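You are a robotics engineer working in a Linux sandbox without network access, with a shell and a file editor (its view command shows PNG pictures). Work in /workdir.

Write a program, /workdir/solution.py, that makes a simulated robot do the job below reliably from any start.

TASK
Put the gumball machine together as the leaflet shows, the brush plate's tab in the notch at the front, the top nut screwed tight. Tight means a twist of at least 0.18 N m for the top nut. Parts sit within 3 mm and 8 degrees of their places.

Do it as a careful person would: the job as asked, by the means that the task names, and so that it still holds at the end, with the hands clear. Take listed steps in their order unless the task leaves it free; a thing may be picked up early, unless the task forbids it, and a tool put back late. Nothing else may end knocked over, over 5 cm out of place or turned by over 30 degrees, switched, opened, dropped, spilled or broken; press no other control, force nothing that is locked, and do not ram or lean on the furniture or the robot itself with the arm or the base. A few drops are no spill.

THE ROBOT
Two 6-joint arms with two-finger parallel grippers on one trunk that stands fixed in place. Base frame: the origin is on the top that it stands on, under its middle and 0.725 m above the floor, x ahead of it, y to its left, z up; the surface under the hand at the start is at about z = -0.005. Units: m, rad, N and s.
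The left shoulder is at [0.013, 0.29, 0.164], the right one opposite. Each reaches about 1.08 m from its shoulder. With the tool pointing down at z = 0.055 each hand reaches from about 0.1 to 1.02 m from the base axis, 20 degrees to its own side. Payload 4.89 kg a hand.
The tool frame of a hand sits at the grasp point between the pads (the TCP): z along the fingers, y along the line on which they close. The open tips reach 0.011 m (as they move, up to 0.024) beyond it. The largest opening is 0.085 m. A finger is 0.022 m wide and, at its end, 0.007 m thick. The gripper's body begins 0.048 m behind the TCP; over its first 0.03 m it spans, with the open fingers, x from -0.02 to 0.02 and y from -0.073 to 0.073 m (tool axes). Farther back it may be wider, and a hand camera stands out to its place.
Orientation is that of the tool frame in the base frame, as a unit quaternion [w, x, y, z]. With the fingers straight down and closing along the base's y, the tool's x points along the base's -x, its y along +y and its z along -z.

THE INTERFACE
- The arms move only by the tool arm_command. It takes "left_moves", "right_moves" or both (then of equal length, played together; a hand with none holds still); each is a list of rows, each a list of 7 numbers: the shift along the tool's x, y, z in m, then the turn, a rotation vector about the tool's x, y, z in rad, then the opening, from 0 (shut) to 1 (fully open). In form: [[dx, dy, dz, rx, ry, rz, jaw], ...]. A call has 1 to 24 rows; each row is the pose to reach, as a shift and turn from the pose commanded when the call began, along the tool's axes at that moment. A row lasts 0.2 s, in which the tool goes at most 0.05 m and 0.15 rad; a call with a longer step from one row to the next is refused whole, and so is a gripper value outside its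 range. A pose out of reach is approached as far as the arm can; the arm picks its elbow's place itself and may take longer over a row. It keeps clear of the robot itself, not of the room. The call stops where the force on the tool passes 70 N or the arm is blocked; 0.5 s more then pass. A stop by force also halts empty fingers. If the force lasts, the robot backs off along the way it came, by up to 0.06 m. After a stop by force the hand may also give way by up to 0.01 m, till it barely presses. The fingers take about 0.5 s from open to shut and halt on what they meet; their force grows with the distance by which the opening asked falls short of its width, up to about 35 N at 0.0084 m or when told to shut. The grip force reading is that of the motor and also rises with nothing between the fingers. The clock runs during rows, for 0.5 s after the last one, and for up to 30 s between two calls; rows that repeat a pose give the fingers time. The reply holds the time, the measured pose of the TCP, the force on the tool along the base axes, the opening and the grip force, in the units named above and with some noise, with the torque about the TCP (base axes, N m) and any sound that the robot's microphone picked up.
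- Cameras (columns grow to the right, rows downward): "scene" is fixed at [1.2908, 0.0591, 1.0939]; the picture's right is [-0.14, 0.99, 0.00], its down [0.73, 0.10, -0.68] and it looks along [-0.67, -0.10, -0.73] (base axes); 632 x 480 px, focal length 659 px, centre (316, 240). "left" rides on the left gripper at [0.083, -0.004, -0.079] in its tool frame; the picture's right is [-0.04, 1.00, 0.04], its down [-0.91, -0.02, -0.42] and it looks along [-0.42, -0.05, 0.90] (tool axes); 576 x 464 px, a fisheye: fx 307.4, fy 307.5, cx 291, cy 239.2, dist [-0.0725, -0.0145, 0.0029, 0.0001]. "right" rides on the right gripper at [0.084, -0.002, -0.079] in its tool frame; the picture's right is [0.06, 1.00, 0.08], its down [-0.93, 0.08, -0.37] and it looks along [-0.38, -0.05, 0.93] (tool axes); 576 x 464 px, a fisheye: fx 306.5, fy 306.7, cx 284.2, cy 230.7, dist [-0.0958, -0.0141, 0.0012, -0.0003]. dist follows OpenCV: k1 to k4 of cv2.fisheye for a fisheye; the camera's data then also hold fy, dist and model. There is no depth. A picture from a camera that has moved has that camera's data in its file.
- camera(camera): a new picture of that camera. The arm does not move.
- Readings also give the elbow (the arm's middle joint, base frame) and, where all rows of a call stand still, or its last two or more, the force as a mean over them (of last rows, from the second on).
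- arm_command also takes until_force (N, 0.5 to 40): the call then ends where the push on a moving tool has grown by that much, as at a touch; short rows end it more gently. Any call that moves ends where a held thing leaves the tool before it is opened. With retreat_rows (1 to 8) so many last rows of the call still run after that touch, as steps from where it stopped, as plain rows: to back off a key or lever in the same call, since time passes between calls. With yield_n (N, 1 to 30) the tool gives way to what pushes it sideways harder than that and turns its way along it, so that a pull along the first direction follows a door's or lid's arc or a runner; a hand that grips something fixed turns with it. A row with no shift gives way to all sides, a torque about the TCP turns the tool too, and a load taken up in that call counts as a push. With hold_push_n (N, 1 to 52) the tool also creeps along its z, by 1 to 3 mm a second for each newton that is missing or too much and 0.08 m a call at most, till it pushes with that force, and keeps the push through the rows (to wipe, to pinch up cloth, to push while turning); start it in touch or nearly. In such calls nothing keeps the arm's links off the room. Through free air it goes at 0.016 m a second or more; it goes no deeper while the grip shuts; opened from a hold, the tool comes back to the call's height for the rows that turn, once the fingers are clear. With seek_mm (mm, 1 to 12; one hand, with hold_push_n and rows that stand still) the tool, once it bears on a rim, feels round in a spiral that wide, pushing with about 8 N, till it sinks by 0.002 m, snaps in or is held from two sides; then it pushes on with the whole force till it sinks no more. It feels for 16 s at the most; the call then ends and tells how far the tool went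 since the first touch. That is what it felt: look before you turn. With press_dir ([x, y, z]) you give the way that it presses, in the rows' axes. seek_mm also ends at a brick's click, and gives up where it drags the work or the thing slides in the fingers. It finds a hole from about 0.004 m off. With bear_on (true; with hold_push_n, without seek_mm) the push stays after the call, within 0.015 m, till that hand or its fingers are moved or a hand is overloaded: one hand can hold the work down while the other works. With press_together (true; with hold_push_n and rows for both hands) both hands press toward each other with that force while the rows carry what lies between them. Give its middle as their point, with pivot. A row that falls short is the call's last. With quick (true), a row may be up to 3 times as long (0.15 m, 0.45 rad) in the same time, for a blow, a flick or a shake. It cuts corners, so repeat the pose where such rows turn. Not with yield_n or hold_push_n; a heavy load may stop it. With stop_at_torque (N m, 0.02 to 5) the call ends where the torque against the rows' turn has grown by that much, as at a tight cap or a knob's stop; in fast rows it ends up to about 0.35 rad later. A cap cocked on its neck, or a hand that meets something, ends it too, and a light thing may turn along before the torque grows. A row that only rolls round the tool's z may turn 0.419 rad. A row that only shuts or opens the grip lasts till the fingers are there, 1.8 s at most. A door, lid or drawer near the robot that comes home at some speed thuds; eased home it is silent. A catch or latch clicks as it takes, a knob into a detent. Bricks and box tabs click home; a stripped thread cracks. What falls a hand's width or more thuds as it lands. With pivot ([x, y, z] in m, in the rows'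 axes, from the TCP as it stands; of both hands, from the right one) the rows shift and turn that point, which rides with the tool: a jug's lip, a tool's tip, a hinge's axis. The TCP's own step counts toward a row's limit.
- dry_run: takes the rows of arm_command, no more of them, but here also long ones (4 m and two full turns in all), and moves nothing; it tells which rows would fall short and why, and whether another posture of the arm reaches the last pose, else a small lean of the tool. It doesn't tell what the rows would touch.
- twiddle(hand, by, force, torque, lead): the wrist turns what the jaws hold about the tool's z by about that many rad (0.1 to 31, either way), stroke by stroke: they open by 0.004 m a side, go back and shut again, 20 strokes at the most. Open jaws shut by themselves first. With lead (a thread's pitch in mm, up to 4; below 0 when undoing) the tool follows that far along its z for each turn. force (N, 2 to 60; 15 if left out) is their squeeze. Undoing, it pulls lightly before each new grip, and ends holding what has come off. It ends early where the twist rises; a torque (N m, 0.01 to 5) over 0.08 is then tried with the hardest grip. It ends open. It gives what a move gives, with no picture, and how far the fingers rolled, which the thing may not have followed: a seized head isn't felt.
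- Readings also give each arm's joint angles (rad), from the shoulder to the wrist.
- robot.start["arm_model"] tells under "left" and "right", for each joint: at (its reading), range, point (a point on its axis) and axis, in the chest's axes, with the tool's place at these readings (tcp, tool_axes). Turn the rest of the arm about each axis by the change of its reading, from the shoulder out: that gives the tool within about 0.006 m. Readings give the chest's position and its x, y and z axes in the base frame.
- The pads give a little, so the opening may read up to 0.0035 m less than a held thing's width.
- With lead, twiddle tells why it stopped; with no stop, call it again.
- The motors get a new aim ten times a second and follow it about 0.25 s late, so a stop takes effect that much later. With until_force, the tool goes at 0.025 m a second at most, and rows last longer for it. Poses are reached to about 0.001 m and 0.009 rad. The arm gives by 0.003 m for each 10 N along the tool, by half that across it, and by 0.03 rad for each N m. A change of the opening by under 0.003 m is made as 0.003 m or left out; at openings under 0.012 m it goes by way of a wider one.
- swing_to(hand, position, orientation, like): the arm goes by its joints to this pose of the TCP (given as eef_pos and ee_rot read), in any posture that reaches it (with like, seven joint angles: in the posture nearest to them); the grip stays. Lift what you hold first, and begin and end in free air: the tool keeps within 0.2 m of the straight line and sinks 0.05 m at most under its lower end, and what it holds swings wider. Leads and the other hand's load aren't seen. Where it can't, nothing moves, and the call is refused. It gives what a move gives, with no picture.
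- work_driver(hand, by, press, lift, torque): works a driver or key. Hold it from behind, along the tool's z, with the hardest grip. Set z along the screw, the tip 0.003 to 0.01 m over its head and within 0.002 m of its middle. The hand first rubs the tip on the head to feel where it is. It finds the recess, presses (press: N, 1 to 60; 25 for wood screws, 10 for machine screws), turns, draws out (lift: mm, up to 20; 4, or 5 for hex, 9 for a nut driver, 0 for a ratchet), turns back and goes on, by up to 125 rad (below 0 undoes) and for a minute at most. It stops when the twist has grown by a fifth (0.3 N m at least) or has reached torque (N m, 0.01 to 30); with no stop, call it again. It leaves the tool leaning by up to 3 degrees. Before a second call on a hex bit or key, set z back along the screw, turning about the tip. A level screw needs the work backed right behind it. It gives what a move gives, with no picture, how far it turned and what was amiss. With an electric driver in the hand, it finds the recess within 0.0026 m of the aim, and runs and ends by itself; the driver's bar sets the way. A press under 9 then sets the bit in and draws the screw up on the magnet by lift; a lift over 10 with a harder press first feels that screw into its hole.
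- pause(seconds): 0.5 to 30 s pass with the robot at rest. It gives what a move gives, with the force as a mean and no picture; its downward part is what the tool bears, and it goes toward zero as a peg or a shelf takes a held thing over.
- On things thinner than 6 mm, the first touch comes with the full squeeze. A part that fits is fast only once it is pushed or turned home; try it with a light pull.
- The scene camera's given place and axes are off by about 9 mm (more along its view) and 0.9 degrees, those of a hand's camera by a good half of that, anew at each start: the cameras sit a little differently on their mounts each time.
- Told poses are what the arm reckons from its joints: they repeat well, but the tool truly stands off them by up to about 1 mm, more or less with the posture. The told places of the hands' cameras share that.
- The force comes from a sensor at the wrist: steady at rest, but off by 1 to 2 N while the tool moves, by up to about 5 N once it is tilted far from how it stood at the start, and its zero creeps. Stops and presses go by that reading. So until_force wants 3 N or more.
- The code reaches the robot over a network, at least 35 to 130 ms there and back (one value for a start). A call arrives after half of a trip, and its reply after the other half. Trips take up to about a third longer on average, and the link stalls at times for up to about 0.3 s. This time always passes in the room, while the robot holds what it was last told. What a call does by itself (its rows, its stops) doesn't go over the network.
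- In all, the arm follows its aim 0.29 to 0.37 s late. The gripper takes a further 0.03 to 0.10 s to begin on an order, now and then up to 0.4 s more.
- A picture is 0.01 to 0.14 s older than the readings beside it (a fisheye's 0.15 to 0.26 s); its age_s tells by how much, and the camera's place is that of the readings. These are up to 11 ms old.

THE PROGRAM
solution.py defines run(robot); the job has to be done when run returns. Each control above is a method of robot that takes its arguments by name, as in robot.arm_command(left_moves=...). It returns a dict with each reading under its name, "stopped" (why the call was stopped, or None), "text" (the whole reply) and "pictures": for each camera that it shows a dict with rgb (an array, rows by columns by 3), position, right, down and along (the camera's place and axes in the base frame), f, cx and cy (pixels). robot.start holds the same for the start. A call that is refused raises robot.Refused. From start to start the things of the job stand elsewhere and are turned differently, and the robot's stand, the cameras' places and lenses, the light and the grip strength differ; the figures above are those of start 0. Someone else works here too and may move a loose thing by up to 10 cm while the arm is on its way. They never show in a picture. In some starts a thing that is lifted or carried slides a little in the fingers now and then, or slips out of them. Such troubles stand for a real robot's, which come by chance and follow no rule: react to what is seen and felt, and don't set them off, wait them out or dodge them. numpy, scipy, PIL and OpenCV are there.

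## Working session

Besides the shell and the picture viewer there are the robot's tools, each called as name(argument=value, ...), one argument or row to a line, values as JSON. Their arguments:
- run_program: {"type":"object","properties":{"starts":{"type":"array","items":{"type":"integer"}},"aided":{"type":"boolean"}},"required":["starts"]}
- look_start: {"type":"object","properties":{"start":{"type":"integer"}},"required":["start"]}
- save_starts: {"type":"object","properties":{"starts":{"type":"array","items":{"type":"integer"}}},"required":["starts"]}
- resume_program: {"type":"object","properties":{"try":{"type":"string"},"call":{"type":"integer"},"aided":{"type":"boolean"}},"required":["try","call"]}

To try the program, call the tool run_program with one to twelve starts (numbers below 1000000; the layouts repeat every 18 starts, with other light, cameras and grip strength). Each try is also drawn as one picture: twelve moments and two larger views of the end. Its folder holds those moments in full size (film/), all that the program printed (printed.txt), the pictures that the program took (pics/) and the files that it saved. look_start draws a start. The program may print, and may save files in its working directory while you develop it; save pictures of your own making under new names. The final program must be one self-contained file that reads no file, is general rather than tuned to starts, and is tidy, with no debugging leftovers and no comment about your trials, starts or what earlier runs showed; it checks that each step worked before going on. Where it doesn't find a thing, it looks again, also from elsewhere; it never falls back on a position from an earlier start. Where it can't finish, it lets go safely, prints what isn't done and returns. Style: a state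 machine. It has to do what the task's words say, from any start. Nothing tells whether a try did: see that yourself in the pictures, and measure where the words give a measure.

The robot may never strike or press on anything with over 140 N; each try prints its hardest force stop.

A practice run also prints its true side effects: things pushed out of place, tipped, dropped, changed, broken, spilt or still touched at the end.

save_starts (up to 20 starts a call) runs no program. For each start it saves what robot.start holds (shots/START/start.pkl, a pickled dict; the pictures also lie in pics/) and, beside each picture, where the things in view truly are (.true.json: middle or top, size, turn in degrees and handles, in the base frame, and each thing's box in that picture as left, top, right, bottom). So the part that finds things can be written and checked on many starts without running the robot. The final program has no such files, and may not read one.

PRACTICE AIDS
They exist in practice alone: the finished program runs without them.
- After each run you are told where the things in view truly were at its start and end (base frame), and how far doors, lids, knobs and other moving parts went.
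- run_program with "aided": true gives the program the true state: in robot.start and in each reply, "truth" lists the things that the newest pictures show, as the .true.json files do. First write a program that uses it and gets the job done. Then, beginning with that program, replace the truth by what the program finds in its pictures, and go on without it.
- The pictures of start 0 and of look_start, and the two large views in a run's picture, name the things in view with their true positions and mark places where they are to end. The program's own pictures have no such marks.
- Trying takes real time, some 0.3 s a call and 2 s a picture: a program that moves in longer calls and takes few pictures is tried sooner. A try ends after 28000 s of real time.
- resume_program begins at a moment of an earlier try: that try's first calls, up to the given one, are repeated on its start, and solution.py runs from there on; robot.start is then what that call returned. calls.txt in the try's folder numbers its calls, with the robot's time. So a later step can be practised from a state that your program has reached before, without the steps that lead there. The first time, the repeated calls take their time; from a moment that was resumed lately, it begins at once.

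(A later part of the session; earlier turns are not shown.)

```bash
cd /workdir && cat src/a_head.py src/i_job.py
```

```text
"""Put the gumball machine together: wheel, brush plate, sleeve, gasket, globe, lid, top nut.

The job is a state machine (class Job, at the end of the file). Below it lie, in this order:
geometry, arm kinematics and path planning, the hands, pictures, the parts' outlines and
their fit to pictures, and the search for things on the table. Units are m, rad, N and s.
"""
import contextlib
import copy
import itertools
import re
from dataclasses import dataclass, replace
from enum import Enum, auto
from functools import cached_property

import cv2
import numpy as np
from scipy import ndimage, optimize
from scipy.spatial.transform import Rotation


class Trouble(Exception):
    """A step did not work; the state machine decides how to go on."""


# ---------------------------------------------------------------------------------------------
# Geometry
# ---------------------------------------------------------------------------------------------

MM = 0.001
DEG = np.pi / 180
UP = np.array([0.0, 0.0, 1.0])
QUARTER_TURN = np.array([[0, 1], [-1, 0]])


def frame(position=(0, 0, 0), axes=np.eye(3)):
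    """A 4 x 4 pose."""
    pose = np.eye(4)
    pose[:3, :3], pose[:3, 3] = axes, position
    return pose


def rotation(vector):
    return cv2.Rodrigues(np.asarray(vector, float))[0]


def rotation_vector(axes):
    return Rotation.from_matrix(axes).as_rotvec()


def inverse(pose):
    return frame(-pose[:3, :3].T @ pose[:3, 3], pose[:3, :3].T)


def apply(pose, points):
    return np.asarray(points) @ pose[:3, :3].T + pose[:3, 3]


def shifted(pose, shift):
    return frame(shift) @ pose


def turned(pose, vector, about):
    """The pose turned by a rotation vector about a point, both in the base frame."""
    axes = rotation(vector)
    return frame(about - axes @ about, axes) @ pose


def upright(position, yaw=0.0):
    return frame(position, rotation(yaw * UP))


def yaw_of(pose):
    return np.arctan2(pose[1, 0], pose[0, 0])


def tilt_of(pose):
    return np.arccos(np.clip(pose[2, 2], -1, 1))


def heading(angle):
    """Level unit vectors with these azimuths."""
    return np.stack([np.cos(angle), np.sin(angle), np.zeros_like(angle, float)], -1)


def azimuth(vector):
    return np.arctan2(vector[..., 1], vector[..., 0])


def wrap(angle):
    return (angle + np.pi) % (2 * np.pi) - np.pi


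def length(vectors):
    return np.linalg.norm(vectors, axis=-1)


def unit(vectors):
    return vectors / (length(vectors)[..., None] + 1e-12)


def all_round(count):
    return np.arange(count) * 2 * np.pi / count



# ---------------------------------------------------------------------------------------------
# The job
# ---------------------------------------------------------------------------------------------

class State(Enum):
    SURVEY = auto()     # find the base, the parts and the leaflets
    CHOOSE = auto()     # choose a hand and a grip for the next part
    APPROACH = auto()   # go over the part and look at it again
    GRASP = auto()
    STAND_UP = auto()   # turn a part upright that had fallen over
    PINCH = auto()      # lift a part that lies upside down or hangs askew
    TOPPLE = auto()     # let it sink onto the table, right side up
    SET_DOWN = auto()   # put it on the table, to take it anew
    CARRY = auto()      # bring it over the rod
    AIM = auto()        # look at the machine and at the part in the hand
    LOWER = auto()      # feel the way down to its seat
    RELEASE = auto()
    PRESS = auto()      # push the gasket home
    SCREW = auto()      # start the nut on its thread
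    TIGHTEN = auto()
    INSPECT = auto()    # see that the part sits in its place
    NEXT = auto()       # go on to the next part
    RETRY = auto()      # lift the part off the machine, to aim anew
    RECOVER = auto()    # get the hand free after a step that failed
    SEEK = auto()       # find a part that was lost
    FINISH = auto()
    DONE = auto()


TOUCH = 4               # N; a touch that the force sensor tells from its noise
MOST_SETBACKS = 10      # for each part
THREAD_PITCH = 1.0      # mm
TORQUES = (0.28, 0.28, 0.28, 0.28, 0.25, 0.22, 0.22, 0.2, 0.19, 0.19)   # N m; weak fingers slip at the higher ones


def twist_reached(stopped, asked):
    """The torque that a twiddle came to, by why it stopped."""
    told = re.search(r"at about ([0-9.]+) N m", stopped)
    return float(told[1]) if told else asked * ("torque asked" in stopped)


class Job:
    """Each state is the method of that name; it returns the next state, or raises Trouble."""

    def __init__(self, robot):
        self.bench = Bench(robot)
        self.state, self.setbacks = State.SURVEY, 0
        self.grip, self.failed = None, []   # the grip in use; those that came to nothing on this part
        self.spot = None                    # where the part is to be set down; None: it goes on the machine
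        self.way_back = None                # the spot and the yaw at which it was taken off the table
        self.topple_at = None               # the stance in which a pinched part touches the table
        self.lost_at = None
        self.felt_seat = False              # whether the hand has felt the part reach its seat
        self.fit_error = np.eye(4)          # of a free fit to the part in the hand

    def run(self):
        while self.state is not State.DONE:
            self.state = self.act()

    def act(self):
        try:
            return getattr(self, self.state.name.lower())()
        except (Trouble, ArithmeticError, LookupError, ValueError, cv2.error) as trouble:
            print(f"{self.state.name}: {trouble}")
            self.setbacks += 3 if self.state is State.SEEK else 1
            if self.setbacks > MOST_SETBACKS + 2 or self.grip is None:
                return State.FINISH
            self.failed.append(self.grip)
            return State.RETRY if self.state in (State.LOWER, State.SCREW) and self.setbacks % 2 else State.RECOVER

    @property
    def step(self):
        return STEPS[len(self.bench.built)]

    @property
    def part(self):
        return self.step.part

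    @property
    def hand(self):
        return self.grip.hand

    @property
    def base(self):
        return self.bench.things[BASE]

    def look(self):
        return self.bench.look(self.hand, close=True)

    def metres(self, size):
        return size * self.bench.scale * MM

    def height(self):
        """Where the held part's foot is on the machine."""
        return (self.hand.carried().position[2] - self.base.position[2]) / self.metres(1)

    def over_part(self, height):
        grip, middle = self.grip, self.bench.things[self.part].middle
        foot = middle + self.metres(grip.step.part.middle_height) * tool_axes(grip.pick_yaw, grip.tip)[:, 2]
        return grip.stance(foot + height * grip.way_out, grip.pick_yaw, self.bench.scale, grip.tip)

    def holding_at(self, height):
        """The tool's pose that holds the part upright over its goal, with its foot at this height."""
        goal, held = self.base.pose if self.spot is None else self.spot, self.hand.load.pose
        tool = frame(axes=tool_axes(self.grip.place_yaw, self.grip.lean))
        tool = turned(tool, tilt_of(tool @ held) * unit(np.cross((tool @ held)[:3, 2], UP)), np.zeros(3))
        if self.part.period:
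            likenesses = 360 / self.part.period
            tool = turned(tool, wrap(likenesses * (yaw_of(goal) - yaw_of(tool @ held))) / likenesses * UP, np.zeros(3))
        return shifted(tool, goal[:3, 3] + self.metres(height) * UP - (tool @ held)[:3, 3])

    def rise(self, **options):
        """Go straight up: off the table, or off the machine till all is over its rod; whether it was stopped."""
        hand = self.hand
        lowest = hand.carried().position if hand.load else apply(hand.pose(), (-PAD_HALF_WIDTH, 0, PAD_TIP))
        at_machine = length((lowest - self.base.position)[:2]) < 0.08
        way = self.bench.table + (self.metres(OVER_ROD) if at_machine else LOW if hand.load else 0.15) - lowest[2]
        return way > 0.002 and hand.move(shifted(hand.pose(), way * UP), rest=1, **options)

    # The part in the hand

    def free_fit(self, thing, view, pinch):
        """The held part, fitted with all the freedom that it has between the pads."""
        ahead, across, along = self.hand.pose()[:3, :3].T
        turns = [0.05 * across, 0.02 * np.cross(across, UP), 0.1 * bool(self.part.period) * UP]
        for reach in (0.005, 0):
            thing = thing.fitted([view], may_move([0.005 * ahead, 0.0001 * across, 0.005 * along], turns), reach, pinch)
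        return thing

    def grip_point(self):
        """The point at which the pads hold the part."""
        aside = self.grip.side * self.metres(self.step.aside) * self.hand.pose()[:3, 1]
        return self.hand.carried().point(self.step.low + 5) + aside

    def best_turned(self, thing, view):
        spins = np.arange(-21, 22, 3) * DEG if self.part.period else [0]
        guesses = [replace(thing, pose=thing.pose @ upright((0, 0, 0), spin)) for spin in spins]
        return guesses[np.argmax([guess.evidence(view) for guess in guesses] - 0.3 * np.abs(spins))]

    def check_hold(self):
        """See whether the part has slid in the fingers; the view that was taken for it."""
        hand, view, pinch = self.hand, self.look(), self.grip_point()
        was, across = hand.carried(), hand.pose()[:3, 1]
        guesses = [replace(was, pose=shifted(turned(was.pose, sag * DEG * across, pinch), -slide * UP))
                   for slide in (0, 0.005, 0.011) for sag in (0, -8, 8)]
        slid = max((self.free_fit(self.best_turned(guess, view), view, pinch) for guess in guesses),
                   key=lambda thing: thing.agreement - 0.5 * tilt_of(inverse(was.pose) @ thing.pose))
        # One view tells the depth poorly, and the tilt of a flat part too: these change only on clear evidence.
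        turns = [0.01 * bool(self.part.period) * UP]
        if self.part in (SLEEVE, GLOBE):
            turns = [0.01 * across, 0.01 * np.cross(across, UP)]
        freedom = may_move([0.0003 * across, 0.001 * np.cross(across, UP)], turns)
        thing, rolled = (guess.fitted([view], freedom, 0.001, pinch) for guess in (was, self.best_turned(was, view)))
        if rolled.evidence(view) > thing.evidence(view) + 0.06:
            thing = rolled
        if slid.agreement > max(0.45, thing.agreement + 0.2):
            thing = replace(slid, pose=slid.pose @ self.fit_error).fitted([view], freedom, 0.001, pinch)
        elif thing.agreement < (0.2 if self.part is GLOBE else 0.35):
            raise Trouble(f"the {self.part.name} does not show in the fingers")
        hand.load = replace(thing, pose=inverse(hand.pose()) @ thing.pose)
        return view

    # From the table to the machine

    def survey(self):
        self.bench.survey()
        return State.CHOOSE

    def choose(self):
        if self.bench.things[self.part].part in PINCHES:
            return State.PINCH
        plan = plan_righting if self.bench.things[self.part].part.tip else plan_carry
        self.grip, self.spot = plan(self.bench, self.step, self.failed)
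        self.bench.handled.add(self.part)
        self.felt_seat = False
        return State.APPROACH

    def approach(self):
        bench, hand, part = self.bench, self.hand, self.part
        goal = self.base.point(OVER_ROD) if self.spot is None else self.spot[:3, 3]
        bench.make_way(hand, [self.over_part(HOVER), self.over_part(0),
                              self.grip.stance(goal, self.grip.place_yaw, bench.scale)])
        hand.opening = MAX_OPENING
        if bench.on_machine(bench.things[part].position):
            bench.travel(hand, self.over_part((self.base.point(OVER_ROD) - bench.things[part].position)[2]))
            return State.GRASP
        for height in (HOVER, 0.035):
            bench.travel(hand, self.over_part(height), [part])
            view, was = self.look(), bench.things[part]
            thing = was.fitted([view], on_the_level(was.part), 0.007)
            vague = was.part in (LYING_GLOBE, LYING_NUT)        # one view can't better what two have told of these
            if thing.agreement < (0.3 if vague else 0.45) or length(thing.middle - was.middle) > 0.008:
                print(f"the {part.name} is not where it was")
                bench.track_down(part, [view], np.append(was.middle[:2], bench.table))
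                return State.CHOOSE
            if vague:
                break
            bench.things[part] = thing
            if bench.space(hand, [part]).clearance(self.over_part(0.035)) < 0.003:
                break
        return State.GRASP

    def take(self, stance, skew):
        """Bring the fingers round the part and shut them; held askew, it may be wider by skew."""
        hand, part, width = self.hand, self.part, self.metres(self.grip.step.width)
        hand.grip(width + skew + self.grip.step.spare * MM)
        goal = hand.arm.pose(stance)
        hand.move(shifted(goal, 0.025 * self.grip.way_out))
        if hand.feel(goal[:3, 3] - hand.pose()[:3, 3], TOUCH):
            if length((hand.pose() - goal)[:3, 3]) > 0.003:
                raise Trouble(f"the fingers met something on their way to the {part.name}")
            hand.move(shifted(hand.pose(), 0.002 * self.grip.way_out))
        if not -0.0035 < hand.grip(0) - width < skew + 0.003 or hand.shut():
            raise Trouble(f"the fingers did not close on the {part.name}")
        thing = self.bench.things.pop(part)
        hand.load = replace(thing, pose=inverse(hand.pose()) @ thing.pose)

    def grasp(self):
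        bench, hand, part, thing = self.bench, self.hand, self.part, self.bench.things[self.part]
        self.take(self.over_part(0), 0.006 * bool(self.grip.step.part.tip))
        if thing.part.tip:
            return State.STAND_UP
        view = self.look()
        thing = thing.fitted([view], on_the_level(part), 0.005)
        hand.load = replace(thing, pose=inverse(hand.pose()) @ thing.pose)
        self.fit_error = inverse(self.free_fit(thing, view, self.grip_point()).pose) @ thing.pose
        if not bench.on_machine(thing.position):
            self.way_back = thing.pose, self.grip.pick_yaw
        hand.move(shifted(hand.pose(), 0.015 * UP), 0.04)
        self.rise()
        taken = hand.carried()
        self.check_hold()
        if length(hand.carried().middle - taken.middle) > 0.005:
            raise Trouble(f"the {part.name} has slid in the fingers")
        return State.CARRY if self.spot is None else State.SET_DOWN

    def stand_up(self):
        hand, grip = self.hand, self.grip
        turn, middle = -grip.tip * hand.pose()[:3, 1], hand.carried().middle
        grip.tip, self.way_back = 0.0, (self.spot, grip.place_yaw)
        foot = middle - self.metres(grip.step.part.middle_height) * UP
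        hand.load = Thing(grip.step.part, inverse(turned(hand.pose(), turn, middle)) @ frame(foot), self.bench.scale)
        hand.move(shifted(hand.pose(), (self.bench.table + LOW - foot[2]) * UP), 0.05)
        poses = [turned(hand.pose(), share * turn, hand.carried().middle) for share in np.linspace(0, 1, 24)]
        if turn.any() and self.bench.space(hand).clearance([*map(hand.arm.stance_of, poses)]).min() > 0.003:
            hand.play(poses)
        return State.SET_DOWN

    def let_go(self):
        self.hand.load = None
        self.hand.move(shifted(self.hand.pose(), 0.0005 * UP))
        self.hand.grip(self.metres(self.grip.step.width) + 0.75 * self.grip.step.spare * MM)

    def pinch(self):
        self.grip, picks, self.topple_at = plan_pinch(self.bench, self.bench.things[self.part], self.failed)
        self.bench.make_way(self.hand, [picks[-1], picks[0], self.topple_at])
        self.hand.grip(0.02)
        self.bench.travel(self.hand, picks[-1], [self.part])
        self.take(picks[0], 0.001)
        self.rise()
        return State.TOPPLE

    def topple(self):
        hand = self.hand
        self.bench.travel(hand, raised(self.topple_at, 0.05))
        hand.feel(-0.08 * UP, TOUCH)
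        self.lost_at = np.append(hand.carried().middle[:2], self.bench.table)
        self.let_go()
        if self.grip.step.slant:
            hand.feel(-BACK_OFF * unit(hand.pose()[:3, 2] + 0.2 * UP), 8)
        self.rise()
        hand.grip(MAX_OPENING)
        return State.SEEK

    def set_down(self):
        self.bench.carry(self.hand, self.holding_at(LOW / self.metres(1)), 0)
        with contextlib.suppress(Trouble):
            self.check_hold()
        self.hand.move(self.holding_at(30), rest=1)
        if not self.hand.feel(-self.metres(55) * UP, TOUCH):
            raise Trouble(f"the {self.part.name} met no table")
        thing = self.hand.carried()
        self.lost_at = np.append(thing.position[:2], self.bench.table)
        self.bench.things[self.part] = replace(thing, pose=upright(self.lost_at, yaw_of(thing.pose)))
        self.let_go()
        self.rise()
        return State.SEEK if self.setbacks else State.CHOOSE

    def carry(self):
        self.bench.carry(self.hand, self.holding_at(OVER_ROD), self.metres(BASE.radius + self.part.radius + 30))
        return State.AIM

    # Onto the machine

    def seated(self, step):
        """A step's part as it is to sit on the machine."""
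        looks = replace(GASKET, column=(COLLAR_RADIUS, COLLAR_TOP - step.seat)) if step.part is GASKET else step.part
        return Thing(looks, shifted(self.base.pose, self.metres(step.seat) * UP), self.bench.scale)

    def past_load(self, view):
        return view.without(self.hand.carried().solids()) if self.hand.load else view

    def look_past(self, view, guide):
        """Two views of the guide past the held part, with the hand turned as it is for this view."""
        bench, hand, above = self.bench, self.hand, self.hand.pose()
        shifts = np.concatenate([reach * heading(all_round(18)) for reach in (0.03, 0.06, 0.09, 0.12)])
        stances = np.array([hand.arm.stance_of(shifted(above, shift)) for shift in shifts])
        room = bench.space(hand).clearance(np.linspace(hand.stance(), stances, 6))
        view = self.past_load(view)
        sight = [replace(guide, pose=shifted(guide.pose, -shift)).outline(view)[3] for shift in shifts]
        sight = np.where(room.min(0) > min(0.004, room[0, 0] - 0.001), sight, 0)
        worth = np.outer(sight, sight) * np.clip(length(shifts - shifts[:, None]), 0.01, 0.15)
        views = []
        for chosen in np.unravel_index(np.argmax(worth), worth.shape) if worth.any() else ():
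            hand.follow([hand.stance(), stances[chosen]])
            views.append(self.past_load(self.look()))
        return views

    def guide(self):
        """What shows best where the machine stands."""
        return self.seated(STEPS[PARTS.index(LID)]) if LID in self.bench.built else self.base

    def follow_machine(self, views):
        """Take the machine's place from these views; whether they allow that it is there."""
        guide = self.guide()
        seen = guide.fitted(views, on_the_level(guide.part, 0.001), 0.006)
        if seen.agreement < 0.4:
            return not seen.seen
        self.base.pose = seen.pose @ inverse(guide.pose) @ self.base.pose
        self.base.pose[2, 3] = self.bench.table
        return True

    def aim(self):
        view = self.check_hold()
        self.rise()
        if not self.follow_machine(self.look_past(view, self.guide())):
            raise Trouble("the machine is not where it was")
        self.hand.move(self.holding_at(OVER_ROD), rest=1)
        self.check_hold()
        return State.LOWER

    def taps(self):
        """Poses just above the place where the part has met something, from which it may go past that."""
        pose, axis = shifted(self.hand.pose(), 0.002 * UP), self.hand.carried().position
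        return ([turned(pose, turn * DEG * UP, axis) for turn in ((0, 2, -2, 4, -4) if self.part is PLATE else [0])]
                + [shifted(pose, 0.0008 * ring * out) for ring in (1, 2, 3) for out in heading(all_round(5 * ring))])

    def lower(self):
        hand, step = self.hand, self.step
        while self.height() > step.entry + 9:
            if hand.move(self.holding_at(max(self.height() - 100, step.entry + 6)), 0.025, until_force=6):
                raise Trouble(f"the {self.part.name} met something above its guide")
        self.check_hold()
        line = self.holding_at(step.entry + 4)
        hand.move(line, rest=1)
        deepest, last_touch, taps = np.inf, np.inf, []
        for _ in range(90):
            stroke = self.metres(np.clip(self.height() - step.stop + 6, 6, 45))
            touched = hand.feel((line - hand.pose())[:3, 3] * (1, 1, 0) - stroke * UP, step.push)
            height = self.height()
            if height < step.seat - 4.5:
                raise Trouble(f"the {self.part.name} met nothing at its seat")
            if not touched:
                continue
            went_on = height < deepest - 2
            if height < step.stop + (5 if self.part is NUT and went_on and taps else 2.3):
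                self.felt_seat = height < last_touch - 2.5
                return State.SCREW if self.part is NUT else State.RELEASE
            if went_on:
                deepest, taps = height, self.taps()
            if len(taps) <= 25 and height < step.stop + step.slack:
                return State.RELEASE
            if not taps:
                break
            line, last_touch = taps.pop(0), height
            hand.move(line, rest=1)
        raise Trouble(f"the {self.part.name} does not go down to its seat")

    def release(self):
        self.let_go()
        self.rise()
        return State.PRESS if self.part is GASKET else State.INSPECT

    def press(self):
        """Walk the gasket down the collar with the shut fingers, on two opposite sides by turns, till it is flat."""
        hand, stances = plan_press(self.bench)
        self.grip.hand, poses, tops = hand, [hand.arm.pose(stance) for stance in stances], [OVER_COLLAR, 98]
        hand.grip(0)
        self.bench.make_way(hand, [raised(stances[0], 0.16), *stances[::5]])
        self.bench.travel(hand, raised(stances[0], 0.16))
        hand.move(poses[0], rest=1)
        for force in np.minimum(np.arange(14, 50, 3), 32).tolist():
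            hand.feel(self.metres(tops[-1] - force / 1.7 - OVER_COLLAR) * UP, force)
            tops.append(OVER_COLLAR + (hand.pose()[2, 3] - poses[0][2, 3]) / self.metres(1))
            hand.move(poses[0])
            self.felt_seat = max(tops[-6:]) + np.ptp(tops[-6:]) / 2 < self.step.seat + 13
            if self.felt_seat:
                break
            hand.play(poses + poses[-1:])
            poses.reverse()
        self.rise()
        return State.INSPECT

    def screw(self):
        hand, axis, stroke = self.hand, self.hand.carried().position, 2.5
        for angle in (max(stroke - 2.9 - hand.stance()[TURN], 0.3), -stroke):
            hand.play([turned(hand.pose(), share * angle * UP, axis) for share in np.linspace(0.05, 1, 20)],
                      hold_push_n=4)
        before = self.height()
        hand.feel(0.006 * UP, 7)
        if self.height() > before + 1.5:
            raise Trouble("the top nut did not catch its thread")
        self.let_go()
        return State.TIGHTEN

    def tighten(self):
        hand, rolled, tight = self.hand, 0.0, 0
        if length((hand.pose()[:3, 3] - self.base.position)[:2]) > 0.005 or abs(hand.stance()[LEAN]) > 0.1:
            above = self.grip.stance(self.base.point(OVER_ROD + 15), self.grip.place_yaw, self.bench.scale)
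            self.bench.make_way(hand, [above])
            self.bench.travel(hand, above)
        for torque in TORQUES:
            foot = max(self.step.stop - THREAD_PITCH * rolled / (2 * np.pi), self.step.seat)
            yaw = azimuth(hand.pose()[:3, 1]) - np.pi / 2
            hand.move(frame(self.base.point(foot + 7) + PAD_TIP * UP, tool_axes(yaw, 0)))
            reply = self.bench.link.call("twiddle", hand=hand.side, by=15, torque=torque, lead=THREAD_PITCH)
            hand.opening = float(hand.read("width"))
            rolled += reply["fingers rolled"]
            tight = tight + 1 if twist_reached(reply["stopped"] or "", torque) >= min(torque, 0.22) else 0
            if tight == 2:
                hand.move(shifted(hand.pose(), 0.04 * UP))
                return State.INSPECT
        raise Trouble("the top nut does not come tight")

    def find_on_machine(self, views):
        """The part as it lies on its seat, or has stuck above that."""
        seated, step = self.seated(self.step), self.step
        heights = np.arange(0, {GASKET: 25, GLOBE: 18}.get(self.part, 12), 3.5)
        yaws = {WHEEL: range(0, 120, 6), PLATE: range(-20, 21, 5)}.get(self.part, [0])
        guesses = [replace(seated, pose=seated.pose @ upright(self.metres(height) * UP, yaw * DEG))
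                   for height in heights for yaw in yaws]
        turns = 0.05 * np.diag([self.part not in (GLOBE, NUT)] * 2 + [bool(self.part.period)])
        freedom = may_move(0.005 * np.eye(3), turns)
        fits = [thing.fitted(views, freedom, 0.01 if step.aside else 0.003).fitted(views, freedom, 0)
                for thing in (seated, likeliest(guesses, views, 0.002))]
        return max(fits, key=lambda thing: thing.agreement)

    def sits(self, thing):
        """Whether a part was seen to be in its place, with no side of it standing proud."""
        seated, likenesses = self.seated(self.step), 360 / (self.part.period or 1)
        offset, error = thing.middle - seated.middle, inverse(seated.pose) @ thing.pose
        proud = offset[2] + self.metres(self.part.radius) * tilt_of(error)
        return (thing.agreement > 0.35 and length(offset[:2]) < 0.006 and proud < (0.009 if self.felt_seat else 0.0055)
                and abs(wrap(likenesses * yaw_of(error))) < likenesses * 7 * DEG)

    def inspect(self):
        self.hand.grip(MAX_OPENING)
        views = [self.look()]
        views += self.look_past(views[0], self.seated(self.step))
        self.follow_machine([view.without(self.seated(self.step).solids()) for view in views])
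        if not self.sits(self.find_on_machine(views)):
            raise Trouble(f"the {self.part.name} does not show in its place")
        return State.NEXT

    def next(self):
        self.bench.things.pop(self.part, None)
        self.bench.built.append(self.part)
        self.setbacks, self.failed = 0, []
        return State.CHOOSE if len(self.bench.built) < len(STEPS) else State.FINISH

    # When a step has failed

    def put_down(self):
        """Lower the load onto whatever is under it."""
        with contextlib.suppress(Trouble):
            self.hand.feel((self.bench.table - 0.005 - self.hand.carried().position[2]) * UP, TOUCH)

    def retry(self):
        if not self.hand.load or self.hand.shut() or self.rise(until_force=10):
            return State.RECOVER
        return State.AIM

    def recover(self):
        hand = self.hand
        if hand.load and hand.load.part in PINCHES:
            self.put_down()
        if hand.load and not hand.shut() and not self.rise(until_force=10):
            self.spot, yaw = self.way_back
            self.grip = replace(self.grip, place_yaw=yaw)
            return State.SET_DOWN
        last_seen = hand.carried() if hand.load else self.bench.things.get(self.part, self.base)
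        self.lost_at = np.append(last_seen.middle[:2], self.bench.table)
        if hand.opening < MAX_OPENING:
            self.let_go()
            with contextlib.suppress(Trouble):
                hand.move(shifted(hand.pose(), 0.03 * self.grip.way_out))
                self.rise()
            hand.grip(MAX_OPENING)
        return State.SEEK

    def seek(self):
        if self.setbacks > MOST_SETBACKS:
            return State.FINISH
        bench, part = self.bench, self.part
        views = bench.check_base(self.step.seat + part.middle_height)
        if not bench.find(part, views) and length(self.lost_at - self.base.position) < 0.2:
            thing = self.find_on_machine(views)
            if thing.agreement > 0.45:
                offset = apply(inverse(self.base.sized), thing.position) / MM
                if part in (GASKET, NUT) and length(offset[:2]) < 4 and offset[2] < self.step.stop + 1.5:
                    bench.things.pop(part, None)
                    return State.PRESS if part is GASKET else State.TIGHTEN
                bench.things[part] = thing
                return State.NEXT if self.sits(thing) else State.CHOOSE
            if part is GASKET and (thing := hanging_gasket(views, self.base)).agreement > 0.6:
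                bench.things[part] = thing
                return State.PINCH
        bench.track_down(part, views, self.lost_at)
        return State.CHOOSE

    def finish(self):
        for hand in self.bench.hands:
            with contextlib.suppress(Trouble):
                if hand.load:
                    self.put_down()
                    self.let_go()
                    self.rise()
                self.bench.draw_in(hand)
        missing = [part.name for part in PARTS if part not in self.bench.built]
        print("not fitted: " + ", ".join(missing) if missing else "the gumball machine is put together")
        return State.DONE


def run(robot):
    Job(robot).run()
```

```bash
cd /workdir && cat src/f_find.py src/g_bench.py
```

```text
# ---------------------------------------------------------------------------------------------
# The search for things on the table
# ---------------------------------------------------------------------------------------------

MAP_CORNER, MAP_CELL, MAP_SHAPE = np.array([-0.3, -1.2]), 0.003, (500, 800)


def votes(view, part, scale, table):
    """A map of the table: each edge in the view votes for the place where the part's mark would touch it."""
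    image = view.smooth @ np.float32(part.mark.shade[:3])
    slopes = [np.int16(cv2.Sobel(image, -1, *order)) for order in ((1, 0), (0, 1))]
    rows, columns = np.nonzero(cv2.Canny(*slopes, 10, 16, L2gradient=True) * view.clear)
    pixels, outward = np.column_stack([columns, rows]), -unit(np.dstack(slopes)[rows, columns])
    rays = view.rays(pixels)
    normals = unit(np.cross(view.rays(pixels + outward @ QUARTER_TURN), rays))
    starts = view.eye - scale * part.mark.support(normals)
    distances = (table - starts[:, 2]) / np.minimum(rays[:, 2], -0.01)
    cells = (starts[:, :2] + distances[:, None] * rays[:, :2] - MAP_CORNER) / MAP_CELL
    on_table = sample(view.table, pixels + 4 * outward, cv2.INTER_NEAREST) > 0
    weights = distances * np.where(on_table | (part is BASE), 1, 0.15)
    return np.histogram2d(*cells.T, MAP_SHAPE, [(-0.5, size - 0.5) for size in MAP_SHAPE], weights=weights)[0]


def likely_places(views, part, scale, table):
    """Places where the part may stand, the likeliest first."""
    tally = np.float32(sum(votes(view, part, scale, table) for view in views))
    width = 1 + part.radius / 70 + part.play / 5
    tally = cv2.GaussianBlur(tally, (0, 0), width) - cv2.GaussianBlur(tally, (0, 0), 4 * width)
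    peaks = np.argwhere((tally == cv2.dilate(tally, np.ones((9, 9)))) & (tally > 0.1 * tally.max()))
    return at_height(MAP_CORNER + MAP_CELL * peaks[np.argsort(-tally[tuple(peaks.T)])], table)


def share_of(views, points, mask):
    """The share of the points, over all views that have them in sight, at which a view's mask is set."""
    hits = sights = 0
    for view in views:
        pixels = view.pixels(points)
        clear = sample(view.clear, pixels, cv2.INTER_NEAREST) > 0
        hits, sights = hits + np.sum(sample(mask(view), pixels, cv2.INTER_NEAREST)[clear] > 0), sights + clear.sum()
    return hits / max(sights, 1)


def resting(part, place, yaw, scale):
    """The part as it stands or lies at a place on the table."""
    axes = rotation((0, part.tip * DEG, 0))
    foot = scale * MM * (part.middle_height * UP - part.height / 2 * axes[:, 2])
    return Thing(part, upright(place, yaw) @ frame(foot, axes), scale)


def merit(thing, views):
    """How sure it is that the thing is there: its edges agree, and bare table lies round it."""
    place = thing.middle - thing.part.middle_height * thing.scale * MM * UP

    def share(radius, height, mask=lambda view: view.table):
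        return share_of(views, place + at_height(circle(radius), height) * thing.scale * MM, mask)

    apart = 0.3 + 1.6 * share(thing.part.radius + 10, 0)
    if thing.part.name == NUT.name:         # so small an outline often finds edges by chance
        apart = share(30, 12) / 0.75 * (share(5, 22) < 0.6)
    coloured = thing.part.name != LID.name or share(35, 14, lambda view: view.red) > 0.4
    return coloured * thing.agreement * min(1, apart) * min(1, thing.seen + 0.3)


def nearest_views(views, thing):
    return sorted((view for view in views if thing.outline(view)[3] > 0.5),
                  key=lambda view: length(view.eye - thing.position))[:5]


def first_guess(views, part, place, scale):
    """The likeliest way for a part to rest at a place for which it got votes."""
    things = [resting(part, place, yaw * DEG, scale) for yaw in np.arange(0, part.period or 1, 6)]
    if part is LYING_GLOBE:
        things = [replace(thing, pose=turned(thing.pose, rock * DEG * thing.pose[:3, 1], thing.middle))
                  for thing in things for rock in range(-24, 25, 8)]
    if part.droop:
        droops = part.droop * DEG * np.append(heading(all_round(16)), [0 * UP], 0)
        best = likeliest([replace(thing, pose=turned(thing.pose, droop, thing.position))
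                          for thing in things[::5] for droop in droops], views, 0.006)
        things = [replace(best, pose=best.pose @ inverse(things[0].pose) @ thing.pose) for thing in things]
        return likeliest(things, views, 0.006).fitted(views, on_the_level(part), 0.007)
    if part.play:
        best = likeliest(things, views, 0.003)
        things = [resting(part, place + part.play * MM * share * heading(yaw), yaw, scale)
                  for yaw in azimuth(best.pose[:3, 2]) + all_round(2) for share in np.linspace(-1, 1, 13)]
    return likeliest(things, views, 0.003)


def search(views, part, scale, table, allowed, loose=False):
    """The part on the table, at a place that is allowed, or None. With loose, scale and table are guesses."""
    freedom = on_the_level(part, 0.005 * loose, 0.05 * loose)
    best, least, count = None, 0.45 if part is LYING_GLOBE else 0.5, 4 if part is LYING_GLOBE or part.droop else 10
    for place in itertools.islice(filter(allowed, likely_places(views, part, scale, table)), count):
        nearest = nearest_views(views, resting(part, place, 0, scale))
        if len(nearest) > 1 or (nearest and length(nearest[0].eye - place) < 0.45):
            thing = first_guess(nearest[:3], part, place, scale).fitted(nearest, freedom, 0.005)
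            if merit(thing, nearest) > least:
                best, least = thing, merit(thing, nearest)
    return best


def hanging_gasket(views, base):
    """The ring near the base, at any slant, that lies best on what is blue; the best guesses breed new ones."""
    def blue(view):
        return np.uint8(view.tones[..., 1] < -0.25)

    depths = [99 + cv2.distanceTransform(blue(view), cv2.DIST_L2, 3)
              - cv2.distanceTransform(1 - blue(view), cv2.DIST_L2, 3) for view in views]
    ring, random = at_height(circle(50.3)[3::3], 3.7) * base.scale * MM, np.random.default_rng(0)
    middle, span = np.append(base.point(60), 0 * UP), np.array([0.15, 0.15, 0.07, 1.3, 1.3, 0])
    guesses = middle + span * random.uniform(-1, 1, (20000, 6))
    for spread in 0.75 ** np.arange(14):
        guesses = np.clip(guesses, middle - span, middle + span)
        rings = guesses[:, None, :3] + ring @ Rotation.from_rotvec(-guesses[:, 3:]).as_matrix()
        worth = sum(np.maximum(sample(depth, view.pixels(rings)), 96 - 40 * spread).mean(1)
                    for view, depth in zip(views, depths))
        best = guesses[np.argsort(-worth)[:100]]
        guesses = np.repeat(best, 40, 0) + 0.12 * spread * span * random.normal(size=(4000, 6))
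    pose = frame(best[0, :3], rotation(best[0, 3:]))
    return Thing(HANGING_GASKET, pose, base.scale, agreement=share_of(views, apply(pose, ring), blue))


@dataclass
class Leaflet:
    """A sheet that leans over a foot sheet: x, y, the azimuth that it faces, and its width."""
    x: float
    y: float
    facing: float
    width: float
    table: float = -0.005

    FRONT = np.array([0.229, 0, 0])                             # in widths; both sheets begin here
    SHEETS = np.array([(-0.364, 0, 0.632), (-0.458, 0, 0)])

    def placed(self, points):
        return apply(upright((self.x, self.y, self.table), self.facing), self.width * np.array(points))

    def corners(self, margin=0.0):
        """The corners of both sheets (2 x 4 x 3, in widths), grown by a margin."""
        grown = margin / self.width
        return np.array([[self.FRONT + far * sheet + (2 * far - 1) * grown * unit(sheet) + (0, side * (0.5 + grown), 0)
                          for far, side in ((0, -1), (0, 1), (1, 1), (1, -1))] for sheet in self.SHEETS])

    def border(self, margin):
        corners = self.corners(margin)
        return np.linspace(corners, np.roll(corners, 1, 1), 9, axis=1)[:, 1:-1].reshape(2, -1, 3)

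    def planes(self):
        slopes = np.array([0, 30, 60, 90, 120, 145, 171.5])[:, None] * DEG
        normals = np.concatenate([np.cos(slopes) * heading(self.facing) + np.sin(slopes) * UP,
                                  heading(self.facing + np.array([-1, 1]) * np.pi / 2)])
        return np.column_stack([normals, np.max(self.placed(self.corners()) @ normals.T, (0, 1))])

    def contrast(self, views, margin):
        """How much more like paper the views look just inside of its outline than just outside."""
        inside, outside = (self.placed(self.border(side * margin)).reshape(-1, 3) for side in (-1, 1))
        eyes = np.array([view.eye for view in views])[:, None]
        rays, free = outside - eyes, True
        for corners in self.placed(self.corners()):
            sides = np.cross(corners - eyes, np.roll(corners, 1, 0) - eyes) @ rays.transpose(0, 2, 1)
            free = free & (np.abs(np.sign(sides).sum(1)) < 4)
        total, count = 0, 20
        for view, chosen in zip(views, free):
            pixels = view.pixels([inside[chosen], outside[chosen]])
            clear = sample(view.clear, pixels, cv2.INTER_NEAREST).all(0)
            total, count = total + np.sum((1, -1) @ sample(view.paper, pixels)[:, clear]), count + clear.sum()
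        return total / count

    def merit(self, views, margin):
        """Its contrast, as far as there is print on its face."""
        face = self.placed([self.border(-inset)[0] for inset in np.linspace(0.02, 0.12, 8)])
        return self.contrast(views, margin) * min(1, share_of(views, face, lambda view: view.ink) / 0.1)

    def clear_of(self, points):
        planes = self.planes()
        return np.max(points @ planes[:, :3].T - planes[:, 3], 1).min() > 0.05

    def slid(self, views, feet):
        """The leaflet at the best place along its width: where its sides are hidden, many places fit well."""
        places = self.placed(np.outer(np.linspace(-0.4, 0.4, 17), (0, 1, 0)))
        return max((replace(self, x=x, y=y) for x, y, _ in places),
                   key=lambda leaflet: leaflet.clear_of(feet) * leaflet.contrast(views, 0.025))

    def fitted(self, views, margin):
        values = np.array([self.x, self.y, self.facing, self.width])
        return Leaflet(*optimize.minimize(
            lambda values: -Leaflet(*values).contrast(views, margin), values, method="Nelder-Mead",
            options=dict(initial_simplex=values + margin * np.eye(5, 4, -1) * [1, 1, 4, 1], maxfev=70)).x)


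def find_leaflets(views, feet):
    """The leaflets that the views show; none stands where the arms have their feet."""
    cell = 0.02
    grid = MAP_CORNER - 0.2 + cell * np.moveaxis(np.indices((85, 140)), 0, -1)
    layers = []
    for height in np.arange(-0.04, 0.33, cell):
        pixels = [view.pixels(np.insert(grid, 2, height, -1)) for view in views]
        clear = np.array([sample(view.clear, at, cv2.INTER_NEAREST) for view, at in zip(views, pixels)])
        paper = np.array([sample(view.paper, at) for view, at in zip(views, pixels)])
        layers.append((np.sum(clear * paper, 0) / (clear.sum(0) + 0.5)) ** 2)
    templates = [Leaflet(0, 0, facing, 0.42) for facing in all_round(48)]
    scores = np.array([sum(-side * np.roll(layers[z + 2], (-x, -y), (0, 1)) for side in (-1, 1)
                           for x, y, z in np.rint(leaflet.placed(leaflet.border(0.035 * side)[0]) / cell).astype(int))
                       for leaflet in templates])
    peaks = np.argwhere(scores == ndimage.maximum_filter(scores, 7, mode="wrap"))
    guesses = [Leaflet(*grid[row, column], templates[turn].facing, 0.42)
               for turn, row, column in peaks[np.argsort(-scores[tuple(peaks.T)])[:150]]]
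    guesses.sort(key=lambda guess: -guess.merit(views, 0.035))
    fits = [guess.fitted(views, 0.025).slid(views, feet).fitted(views, 0.02).fitted(views, 0.01)
            for guess in guesses[:12]]
    scored, leaflets = [(fit.clear_of(feet) * fit.merit(views, 0.01), fit) for fit in fits], []
    for score, fit in sorted(scored, key=lambda pair: -pair[0]):
        if score > 0.35 and all(np.hypot(fit.x - other.x, fit.y - other.y) > 0.3 for other in leaflets):
            leaflets.append(replace(fit, width=fit.width - 0.007))      # white sheets bloom
    return leaflets


# ---------------------------------------------------------------------------------------------
# The bench: what stands where, and how the arms get about
# ---------------------------------------------------------------------------------------------

PARTS = (WHEEL, PLATE, SLEEVE, GASKET, GLOBE, LID, NUT)
HIGH_WRIST, HOVER, LOW = 0.66, 0.1, 0.04
WORK_RADIUS, TALLEST = 0.53, 0.28       # farther from the base, things so tall may stand unseen
ARMS_APART = 0.01                       # the robot lets its arms come no closer


class Bench:
    """things holds the base and the parts on the table; built lists those on the machine.

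    Parts that were handled may have fallen over.
    """

    def __init__(self, robot):
        self.link = Link(robot)
        self.hands = [Hand(self.link, side) for side in ("left", "right")]
        self.scale, self.table = 1.06, -0.005
        self.things, self.handled, self.built, self.leaflets, self.overview = {}, set(), [], [], []

    def other(self, hand):
        return self.hands[hand is self.hands[0]]

    def view(self, hand, picture, close=False):
        """With close, the view is of what is at the fingers: the arms can only be behind that."""
        balls = np.concatenate([hand.balls()[:2 + len(ARM_BALLS)], self.other(hand).balls(), MAST_BALLS])
        fingers = [apply(hand.pose(), corners) for corners in finger_solids(hand.read("width"))]
        return View(picture, hand.lens, balls[:0 if close else None], fingers)

    def look(self, hand, close=False):
        return self.view(hand, self.link.call("camera", camera=hand.side)["pictures"][hand.side], close)

    # Moving

    def space(self, hand, close_to=(), other=True):
        """The room for a hand that is to come close to some parts; without other, that arm can make way."""
        posts = [(*thing.post(), part in close_to or thing.part in close_to)
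                 for part, thing in self.things.items() if part is not BASE]
        if BASE in self.things:
            base = self.things[BASE]
            posts += [(*base.position[:2], radius * self.scale * MM, base.point(height)[2], BASE in close_to)
                      for radius, height in [(80, 70), (48, 98), (8, 232)] + [(67, 200)] * (GLOBE in self.built)]
        balls = self.other(hand).balls()[:None if other else 3]
        balls[3:, 3] += ARMS_APART
        return Space(hand.arm, hand.stance()[SWING], hand.shape(), hand.load_shape(), self.table, posts,
                     [leaflet.planes() for leaflet in self.leaflets], balls)

    def travel(self, hand, stance, close_to=()):
        path = self.space(hand, close_to).path(hand.stance(), stance)
        if path is None:
            raise Trouble(f"no free way for the {hand.side} arm")
        hand.follow(path)

    def carry(self, hand, goal, keep_off):
        """Take the load to a tool pose: low over the table where there is room, and up only that far from it."""
        ends = hand.stance(), hand.arm.stance_of(goal)
        first, last = (np.array([*apply(hand.arm.pose(end), hand.load.position), end[SWING] + end[TURN], end[LEAN]])
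                       for end in ends)
        keep_off = min(keep_off, length((first - last)[:2]))
        passable = self.space(hand, other=False).checker(*ends, 0.012)
        for height, aside, share, lean in itertools.product(
                (LOW, 0.07, 0.11, 0.16), (0, 0.6, -0.6, 1.2, -1.2), (1, 0.5, 0), (90 * DEG, 49 * DEG)):
            beside = (last[:3] + keep_off * heading(azimuth(first - last) + aside))[:2]
            level, yaw, lean = self.table + height, first[3] + share * (last - first)[3], min(lean, last[4])
            route = np.array([first, (*first[:2], level, first[3], lean), (*beside, level, yaw, lean),
                              (*beside, last[2], yaw, lean), last])
            route = route[[True, *(np.abs(np.diff(route[:-1], axis=0)).max(1) > 0.02), True]]
            stances = hand.stances_for(np.concatenate([np.linspace(*leg, 30) for leg in itertools.pairwise(route)]))
            if passable(stances):
                self.make_way(hand, stances[::-15][::-1])
                if self.space(hand).checker(*ends, 0.012)(stances):
                    return hand.follow(route, hand.stances_for)
        self.make_way(hand, ends[1:])
        self.travel(hand, ends[1])

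    def make_way(self, hand, stances):
        """Put the other arm where it leaves this hand room for these stances and the ways between them."""
        idle = self.other(hand)
        route = np.concatenate([np.linspace(*leg, 6) for leg in itertools.pairwise([hand.stance(), *stances])])
        centres, radii = hand.arm.balls(route, hand.shape())
        parked = np.array([idle.stance()] + [(swing, reach, HIGH_WRIST, idle.stance()[TURN], 0)
                                             for swing in np.arange(-2.6, 2.61, 0.13) for reach in (0.2, 0.4)])
        idle_centres, idle_radii = idle.arm.balls(parked, idle.shape())
        room = np.min(ball_gaps(idle_centres, centres.reshape(-1, 3), np.tile(radii, len(route))) - idle_radii, 1)
        space = self.space(idle)
        turning = np.linspace(parked * [0, 1, 1, 1, 1] + parked[0] * [1, 0, 0, 0, 0], parked, 12)[2:]
        free = self.space(idle, other=False).clearance(turning).min(0) > 0.02
        worth = np.minimum(room, 0.12) - 0.03 * np.abs(parked[:, SWING] - parked[0, SWING]) - 1.0 * ~free
        for best in np.argsort(-worth)[:3]:
            if worth[best] < min(room[0], 0.12) + 0.005:
                return
            path = space.path(parked[0], parked[best])
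            if path:
                return idle.follow(path)

    def room_to_unknown(self, hand, stances):
        """How far the hand keeps from whatever stands outside of the work area."""
        centres, radii = hand.arm.balls(stances, hand.shape())
        room = centres[..., 2] - self.table - TALLEST
        if BASE in self.things:
            room = np.maximum(room, WORK_RADIUS - length((centres - self.things[BASE].position)[..., :2]))
        return (room - radii)[:, len(ARM_BALLS):].min(1)

    def look_at(self, point, distance, taken=()):
        """A view of a point from above, from as far as can be from the views that were taken."""
        yaws, leans, farther = map(np.ravel, np.meshgrid(all_round(24), np.array([0, 25, 45]) * DEG, (0, 0.09, 0.22)))
        axes, options = tool_axes(yaws, leans), []
        for hand in self.hands:
            eyes = point - (distance + farther[:, None]) * (axes @ hand.mount[:3, 2])
            stances = hand.arm.stance(eyes - axes @ hand.mount[:3, 3], yaws, leans)
            room = np.minimum(self.space(hand, other=False).clearance(stances), self.room_to_unknown(hand, stances))
            worth = 4 * np.minimum(room, 0.04) - 0.06 * length((stances - hand.stance()) * STANCE_METRES)
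            worth += np.min([length(eyes - view.eye) for view in taken] or [0], 0) - 3.5 * farther
            options += [(worth[at], hand, stances[at]) for at in np.flatnonzero(room > 0.012)]
        for _, hand, stance in sorted(options, key=lambda option: -option[0])[:12:3]:
            with contextlib.suppress(Trouble):
                self.make_way(hand, [stance])
                self.travel(hand, stance)
                return self.look(hand)
        raise Trouble("no place to look from")

    # Finding

    def look_round(self):
        """Raise both hands over all that may stand on the table, look about, and calibrate the cameras."""
        views = {hand: [self.view(hand, self.link.robot.start["pictures"][hand.side])] for hand in self.hands}
        for hand in self.hands:
            start, high = hand.stance(), hand.stance()
            high[HEIGHT] = HIGH_WRIST
            upward = np.linspace(start, high, 12)
            high[REACH] = np.clip(start[REACH], 0.3, 0.58) if start[REACH] > 0 else -0.22
            hand.follow([start, *upward[hand.arm.joints(upward)[1] > 0][-1:], high])
        for hand, own in views.items():
            stance = hand.stance()
            sense = 1 if stance[TURN] > 0 else -1
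            for turn, lean in ((2.2, 40), (1.1, -5), (0, 45), (-1.1, -5), (-2.2, 40)):
                stance[[TURN, LEAN]] = sense * turn, lean * DEG
                with contextlib.suppress(Trouble):
                    self.travel(hand, stance)
                    own.append(self.look(hand))
            self.draw_in(hand)
            calibrate_aim(own)
            calibrate_place(own, hand.mount, hand.read("width"))
            for view in own:
                view.clear = view.unblocked()
            calibrate_colour(own)
        return sum(views.values(), [])

    def draw_in(self, hand):
        """Bring the hand upright and near its shoulder; an arm that reaches backward comes round to the front."""
        stance = hand.stance()
        backward = stance[REACH] < 0
        stance[[REACH, HEIGHT, LEAN]] = (-0.2, 0.74, 0) if backward else (0.35, HIGH_WRIST, 0)
        self.travel(hand, stance)
        if backward:
            stance[REACH] = 0.2
            hand.swing_to(stance)

    def may_lie(self, part, place):
        """A part of this machine lies near its base (other nuts lie farther off), and not in another thing."""
        apart = {other: length((thing.position - place)[:2]) for other, thing in self.things.items()
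                 if other is not part}
        return (apart.get(BASE, 0) < {NUT: 0.48, GLOBE: 1.2}.get(part, 0.65)
                and all(distance > other.radius * MM * (0.85 if other in (BASE, PLATE) else 1)
                        for other, distance in apart.items()))

    def on_machine(self, point):
        return length((point - self.things[BASE].position)[:2]) < 0.06

    def find(self, part, views, loose=False, where=lambda place: True):
        """Search the views for a part on the table; whether it was found."""
        def allowed(place):
            return where(place) and self.may_lie(part, place)

        found = [search(views, looks, self.scale, self.table, allowed, loose)
                 for looks in [part] + (FALLEN.get(part, []) if part in self.handled else [])]
        if any(found):
            self.things[part] = max(filter(None, found), key=lambda thing: merit(thing, nearest_views(views, thing)))
        return any(found)

    def hunt(self, parts, views, middle, **limits):
        """Find these parts, looking from ever more places round the middle where they don't show."""
        spots = [middle + reach * out for reach, count in ((0, 1), (0.2, 5), (0.4, 9))
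                 for out in heading(all_round(count))]

        def known(spot):
            points = spot + 0.07 * heading(all_round(12))
            return sum(np.mean(sample(view.clear * (view.paper < 0.5), view.pixels(points), cv2.INTER_NEAREST))
                       / length(view.eye - spot) ** 2 for view in views)

        missing = [part for part in parts if not self.find(part, views, **limits)]
        while missing and spots:
            spots.sort(key=lambda spot: known(spot) + 15 * length(spot - middle))
            with contextlib.suppress(Trouble):
                views.append(self.look_at(spots.pop(0), 0.36 if {BASE, GLOBE}.isdisjoint(missing) else 0.46))
                missing = [part for part in missing if not self.find(part, views, **limits)]
        if missing:
            raise Trouble("not found: " + ", ".join(part.name for part in missing))

    def track_down(self, part, views, middle):
        """Find a part that has moved, and make sure of it in two new views."""
        tried = []
        while len(tried) < 7:
            self.hunt([part], views, middle, where=lambda place: all(length(place[:2] - old) > 0.02 for old in tried))
            tried.append(self.things[part].middle[:2])
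            views = views + self.look_twice(self.things[part].middle, 0.2 + 1.5 * part.radius * MM)
            if self.find(part, views[-2:], where=lambda place: length(place[:2] - tried[-1]) < 0.06):
                return
        raise Trouble(f"the {part.name} does not show clearly")

    def look_twice(self, point, distance):
        first = self.look_at(point, distance)
        return [first, self.look_at(point, distance, taken=[first])]

    def check_base(self, height):
        """Make sure of the base's place; two views of the machine, aimed at that height."""
        views = self.look_twice(self.things[BASE].point(height), 0.29)
        base = self.things[BASE].fitted(views, on_the_level(BASE), 0.012)
        if base.agreement < (0.25 if GLOBE in self.built else 0.4):
            return self.measure_base()
        self.things[BASE] = base
        return views

    def survey(self):
        views = self.look_round()
        self.leaflets = find_leaflets(views, np.array([hand.balls()[1, :3] for hand in self.hands]))
        plain = [self.things[part] for part in (BASE, WHEEL, LID, GASKET) if self.find(part, views, loose=True)]
        if plain:
            self.scale, self.table = np.median([(thing.scale, thing.position[2]) for thing in plain], 0)
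        self.find(GLOBE, views)
        self.hunt([BASE], views, np.array([0.45, 0, self.table]))
        self.overview = views + self.measure_base(views)
        self.leaflets = [replace(leaflet, table=self.table) for leaflet in self.leaflets]
        self.hunt([GLOBE, WHEEL, LID, GASKET, SLEEVE, PLATE, NUT], self.overview, self.things[BASE].position)

    def free_spots(self, part):
        """Places where the table is bare, those with much room and near the part first."""
        base, here = self.things[BASE].position, np.append(self.things[part].middle[:2], self.table)
        spots = np.concatenate([centre + reach * heading(all_round(1 + int(100 * reach)))
                                for centre, reaches in ((base, (0.19, 0.24, 0.29, 0.35)), (here, (0, 0.06, 0.12)))
                                for reach in reaches])
        room = np.min([length(spots - thing.position) - other.radius * self.scale * MM
                       for other, thing in self.things.items() if other is not part], 0) - part.radius * MM
        worth = np.minimum(room, 0.1) - 0.25 * length(spots - here)
        patch = np.concatenate([(part.radius + 35) * MM * share * heading(all_round(10)) for share in (0.2, 0.6, 1)])
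        return (spots[at] for at in np.argsort(-worth) if room[at] > 0.04 and all(
            share_of(self.overview, point[None], lambda view: view.table) > 0.6 for point in spots[at] + patch))

    def measure_base(self, far_views=()):
        """Take the base's size, height and front from close by; the views that were taken for it."""
        views = []
        while len(views) < 6:
            views.append(self.look_at(self.things[BASE].point(70), 0.34, taken=views))
            base = self.things[BASE].fitted(views, on_the_level(BASE, 0.001, 0.005), 0.006)
            if base.judged(views[-1:]).agreement < 0.4:
                views = views[-1:]
                self.hunt([BASE], views, base.position)
                far_views = []
                continue
            sides = [replace(base, pose=base.pose @ upright((0, 0, 0), turn)) for turn in all_round(4)]
            chrome = [np.mean([0.5] + [1 - red for view in [*views, *far_views] for red in face_colours(side, view)])
                      for side in sides]
            if len(views) >= 3 and np.diff(np.sort(chrome))[-1] > 0.25:
                self.things[BASE] = sides[np.argmax(chrome)]
                self.scale, self.table = base.scale, base.position[2]
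                return views
        raise Trouble("the front of the base was not made out")


def face_colours(base, view):
    """Which points on the base's front are red in a view: on the coin plate, none are."""
    points = at_height(polyline((62, -15), (62, 15)), 42) * MM
    facing = unit(apply(inverse(base.pose), view.eye) - points * base.scale)[:, 0] > 0.12
    pixels = view.pixels(apply(base.sized, points))
    return np.float32(sample(view.red, pixels, cv2.INTER_NEAREST))[
        facing & (sample(view.clear, pixels, cv2.INTER_NEAREST) > 0)]
```

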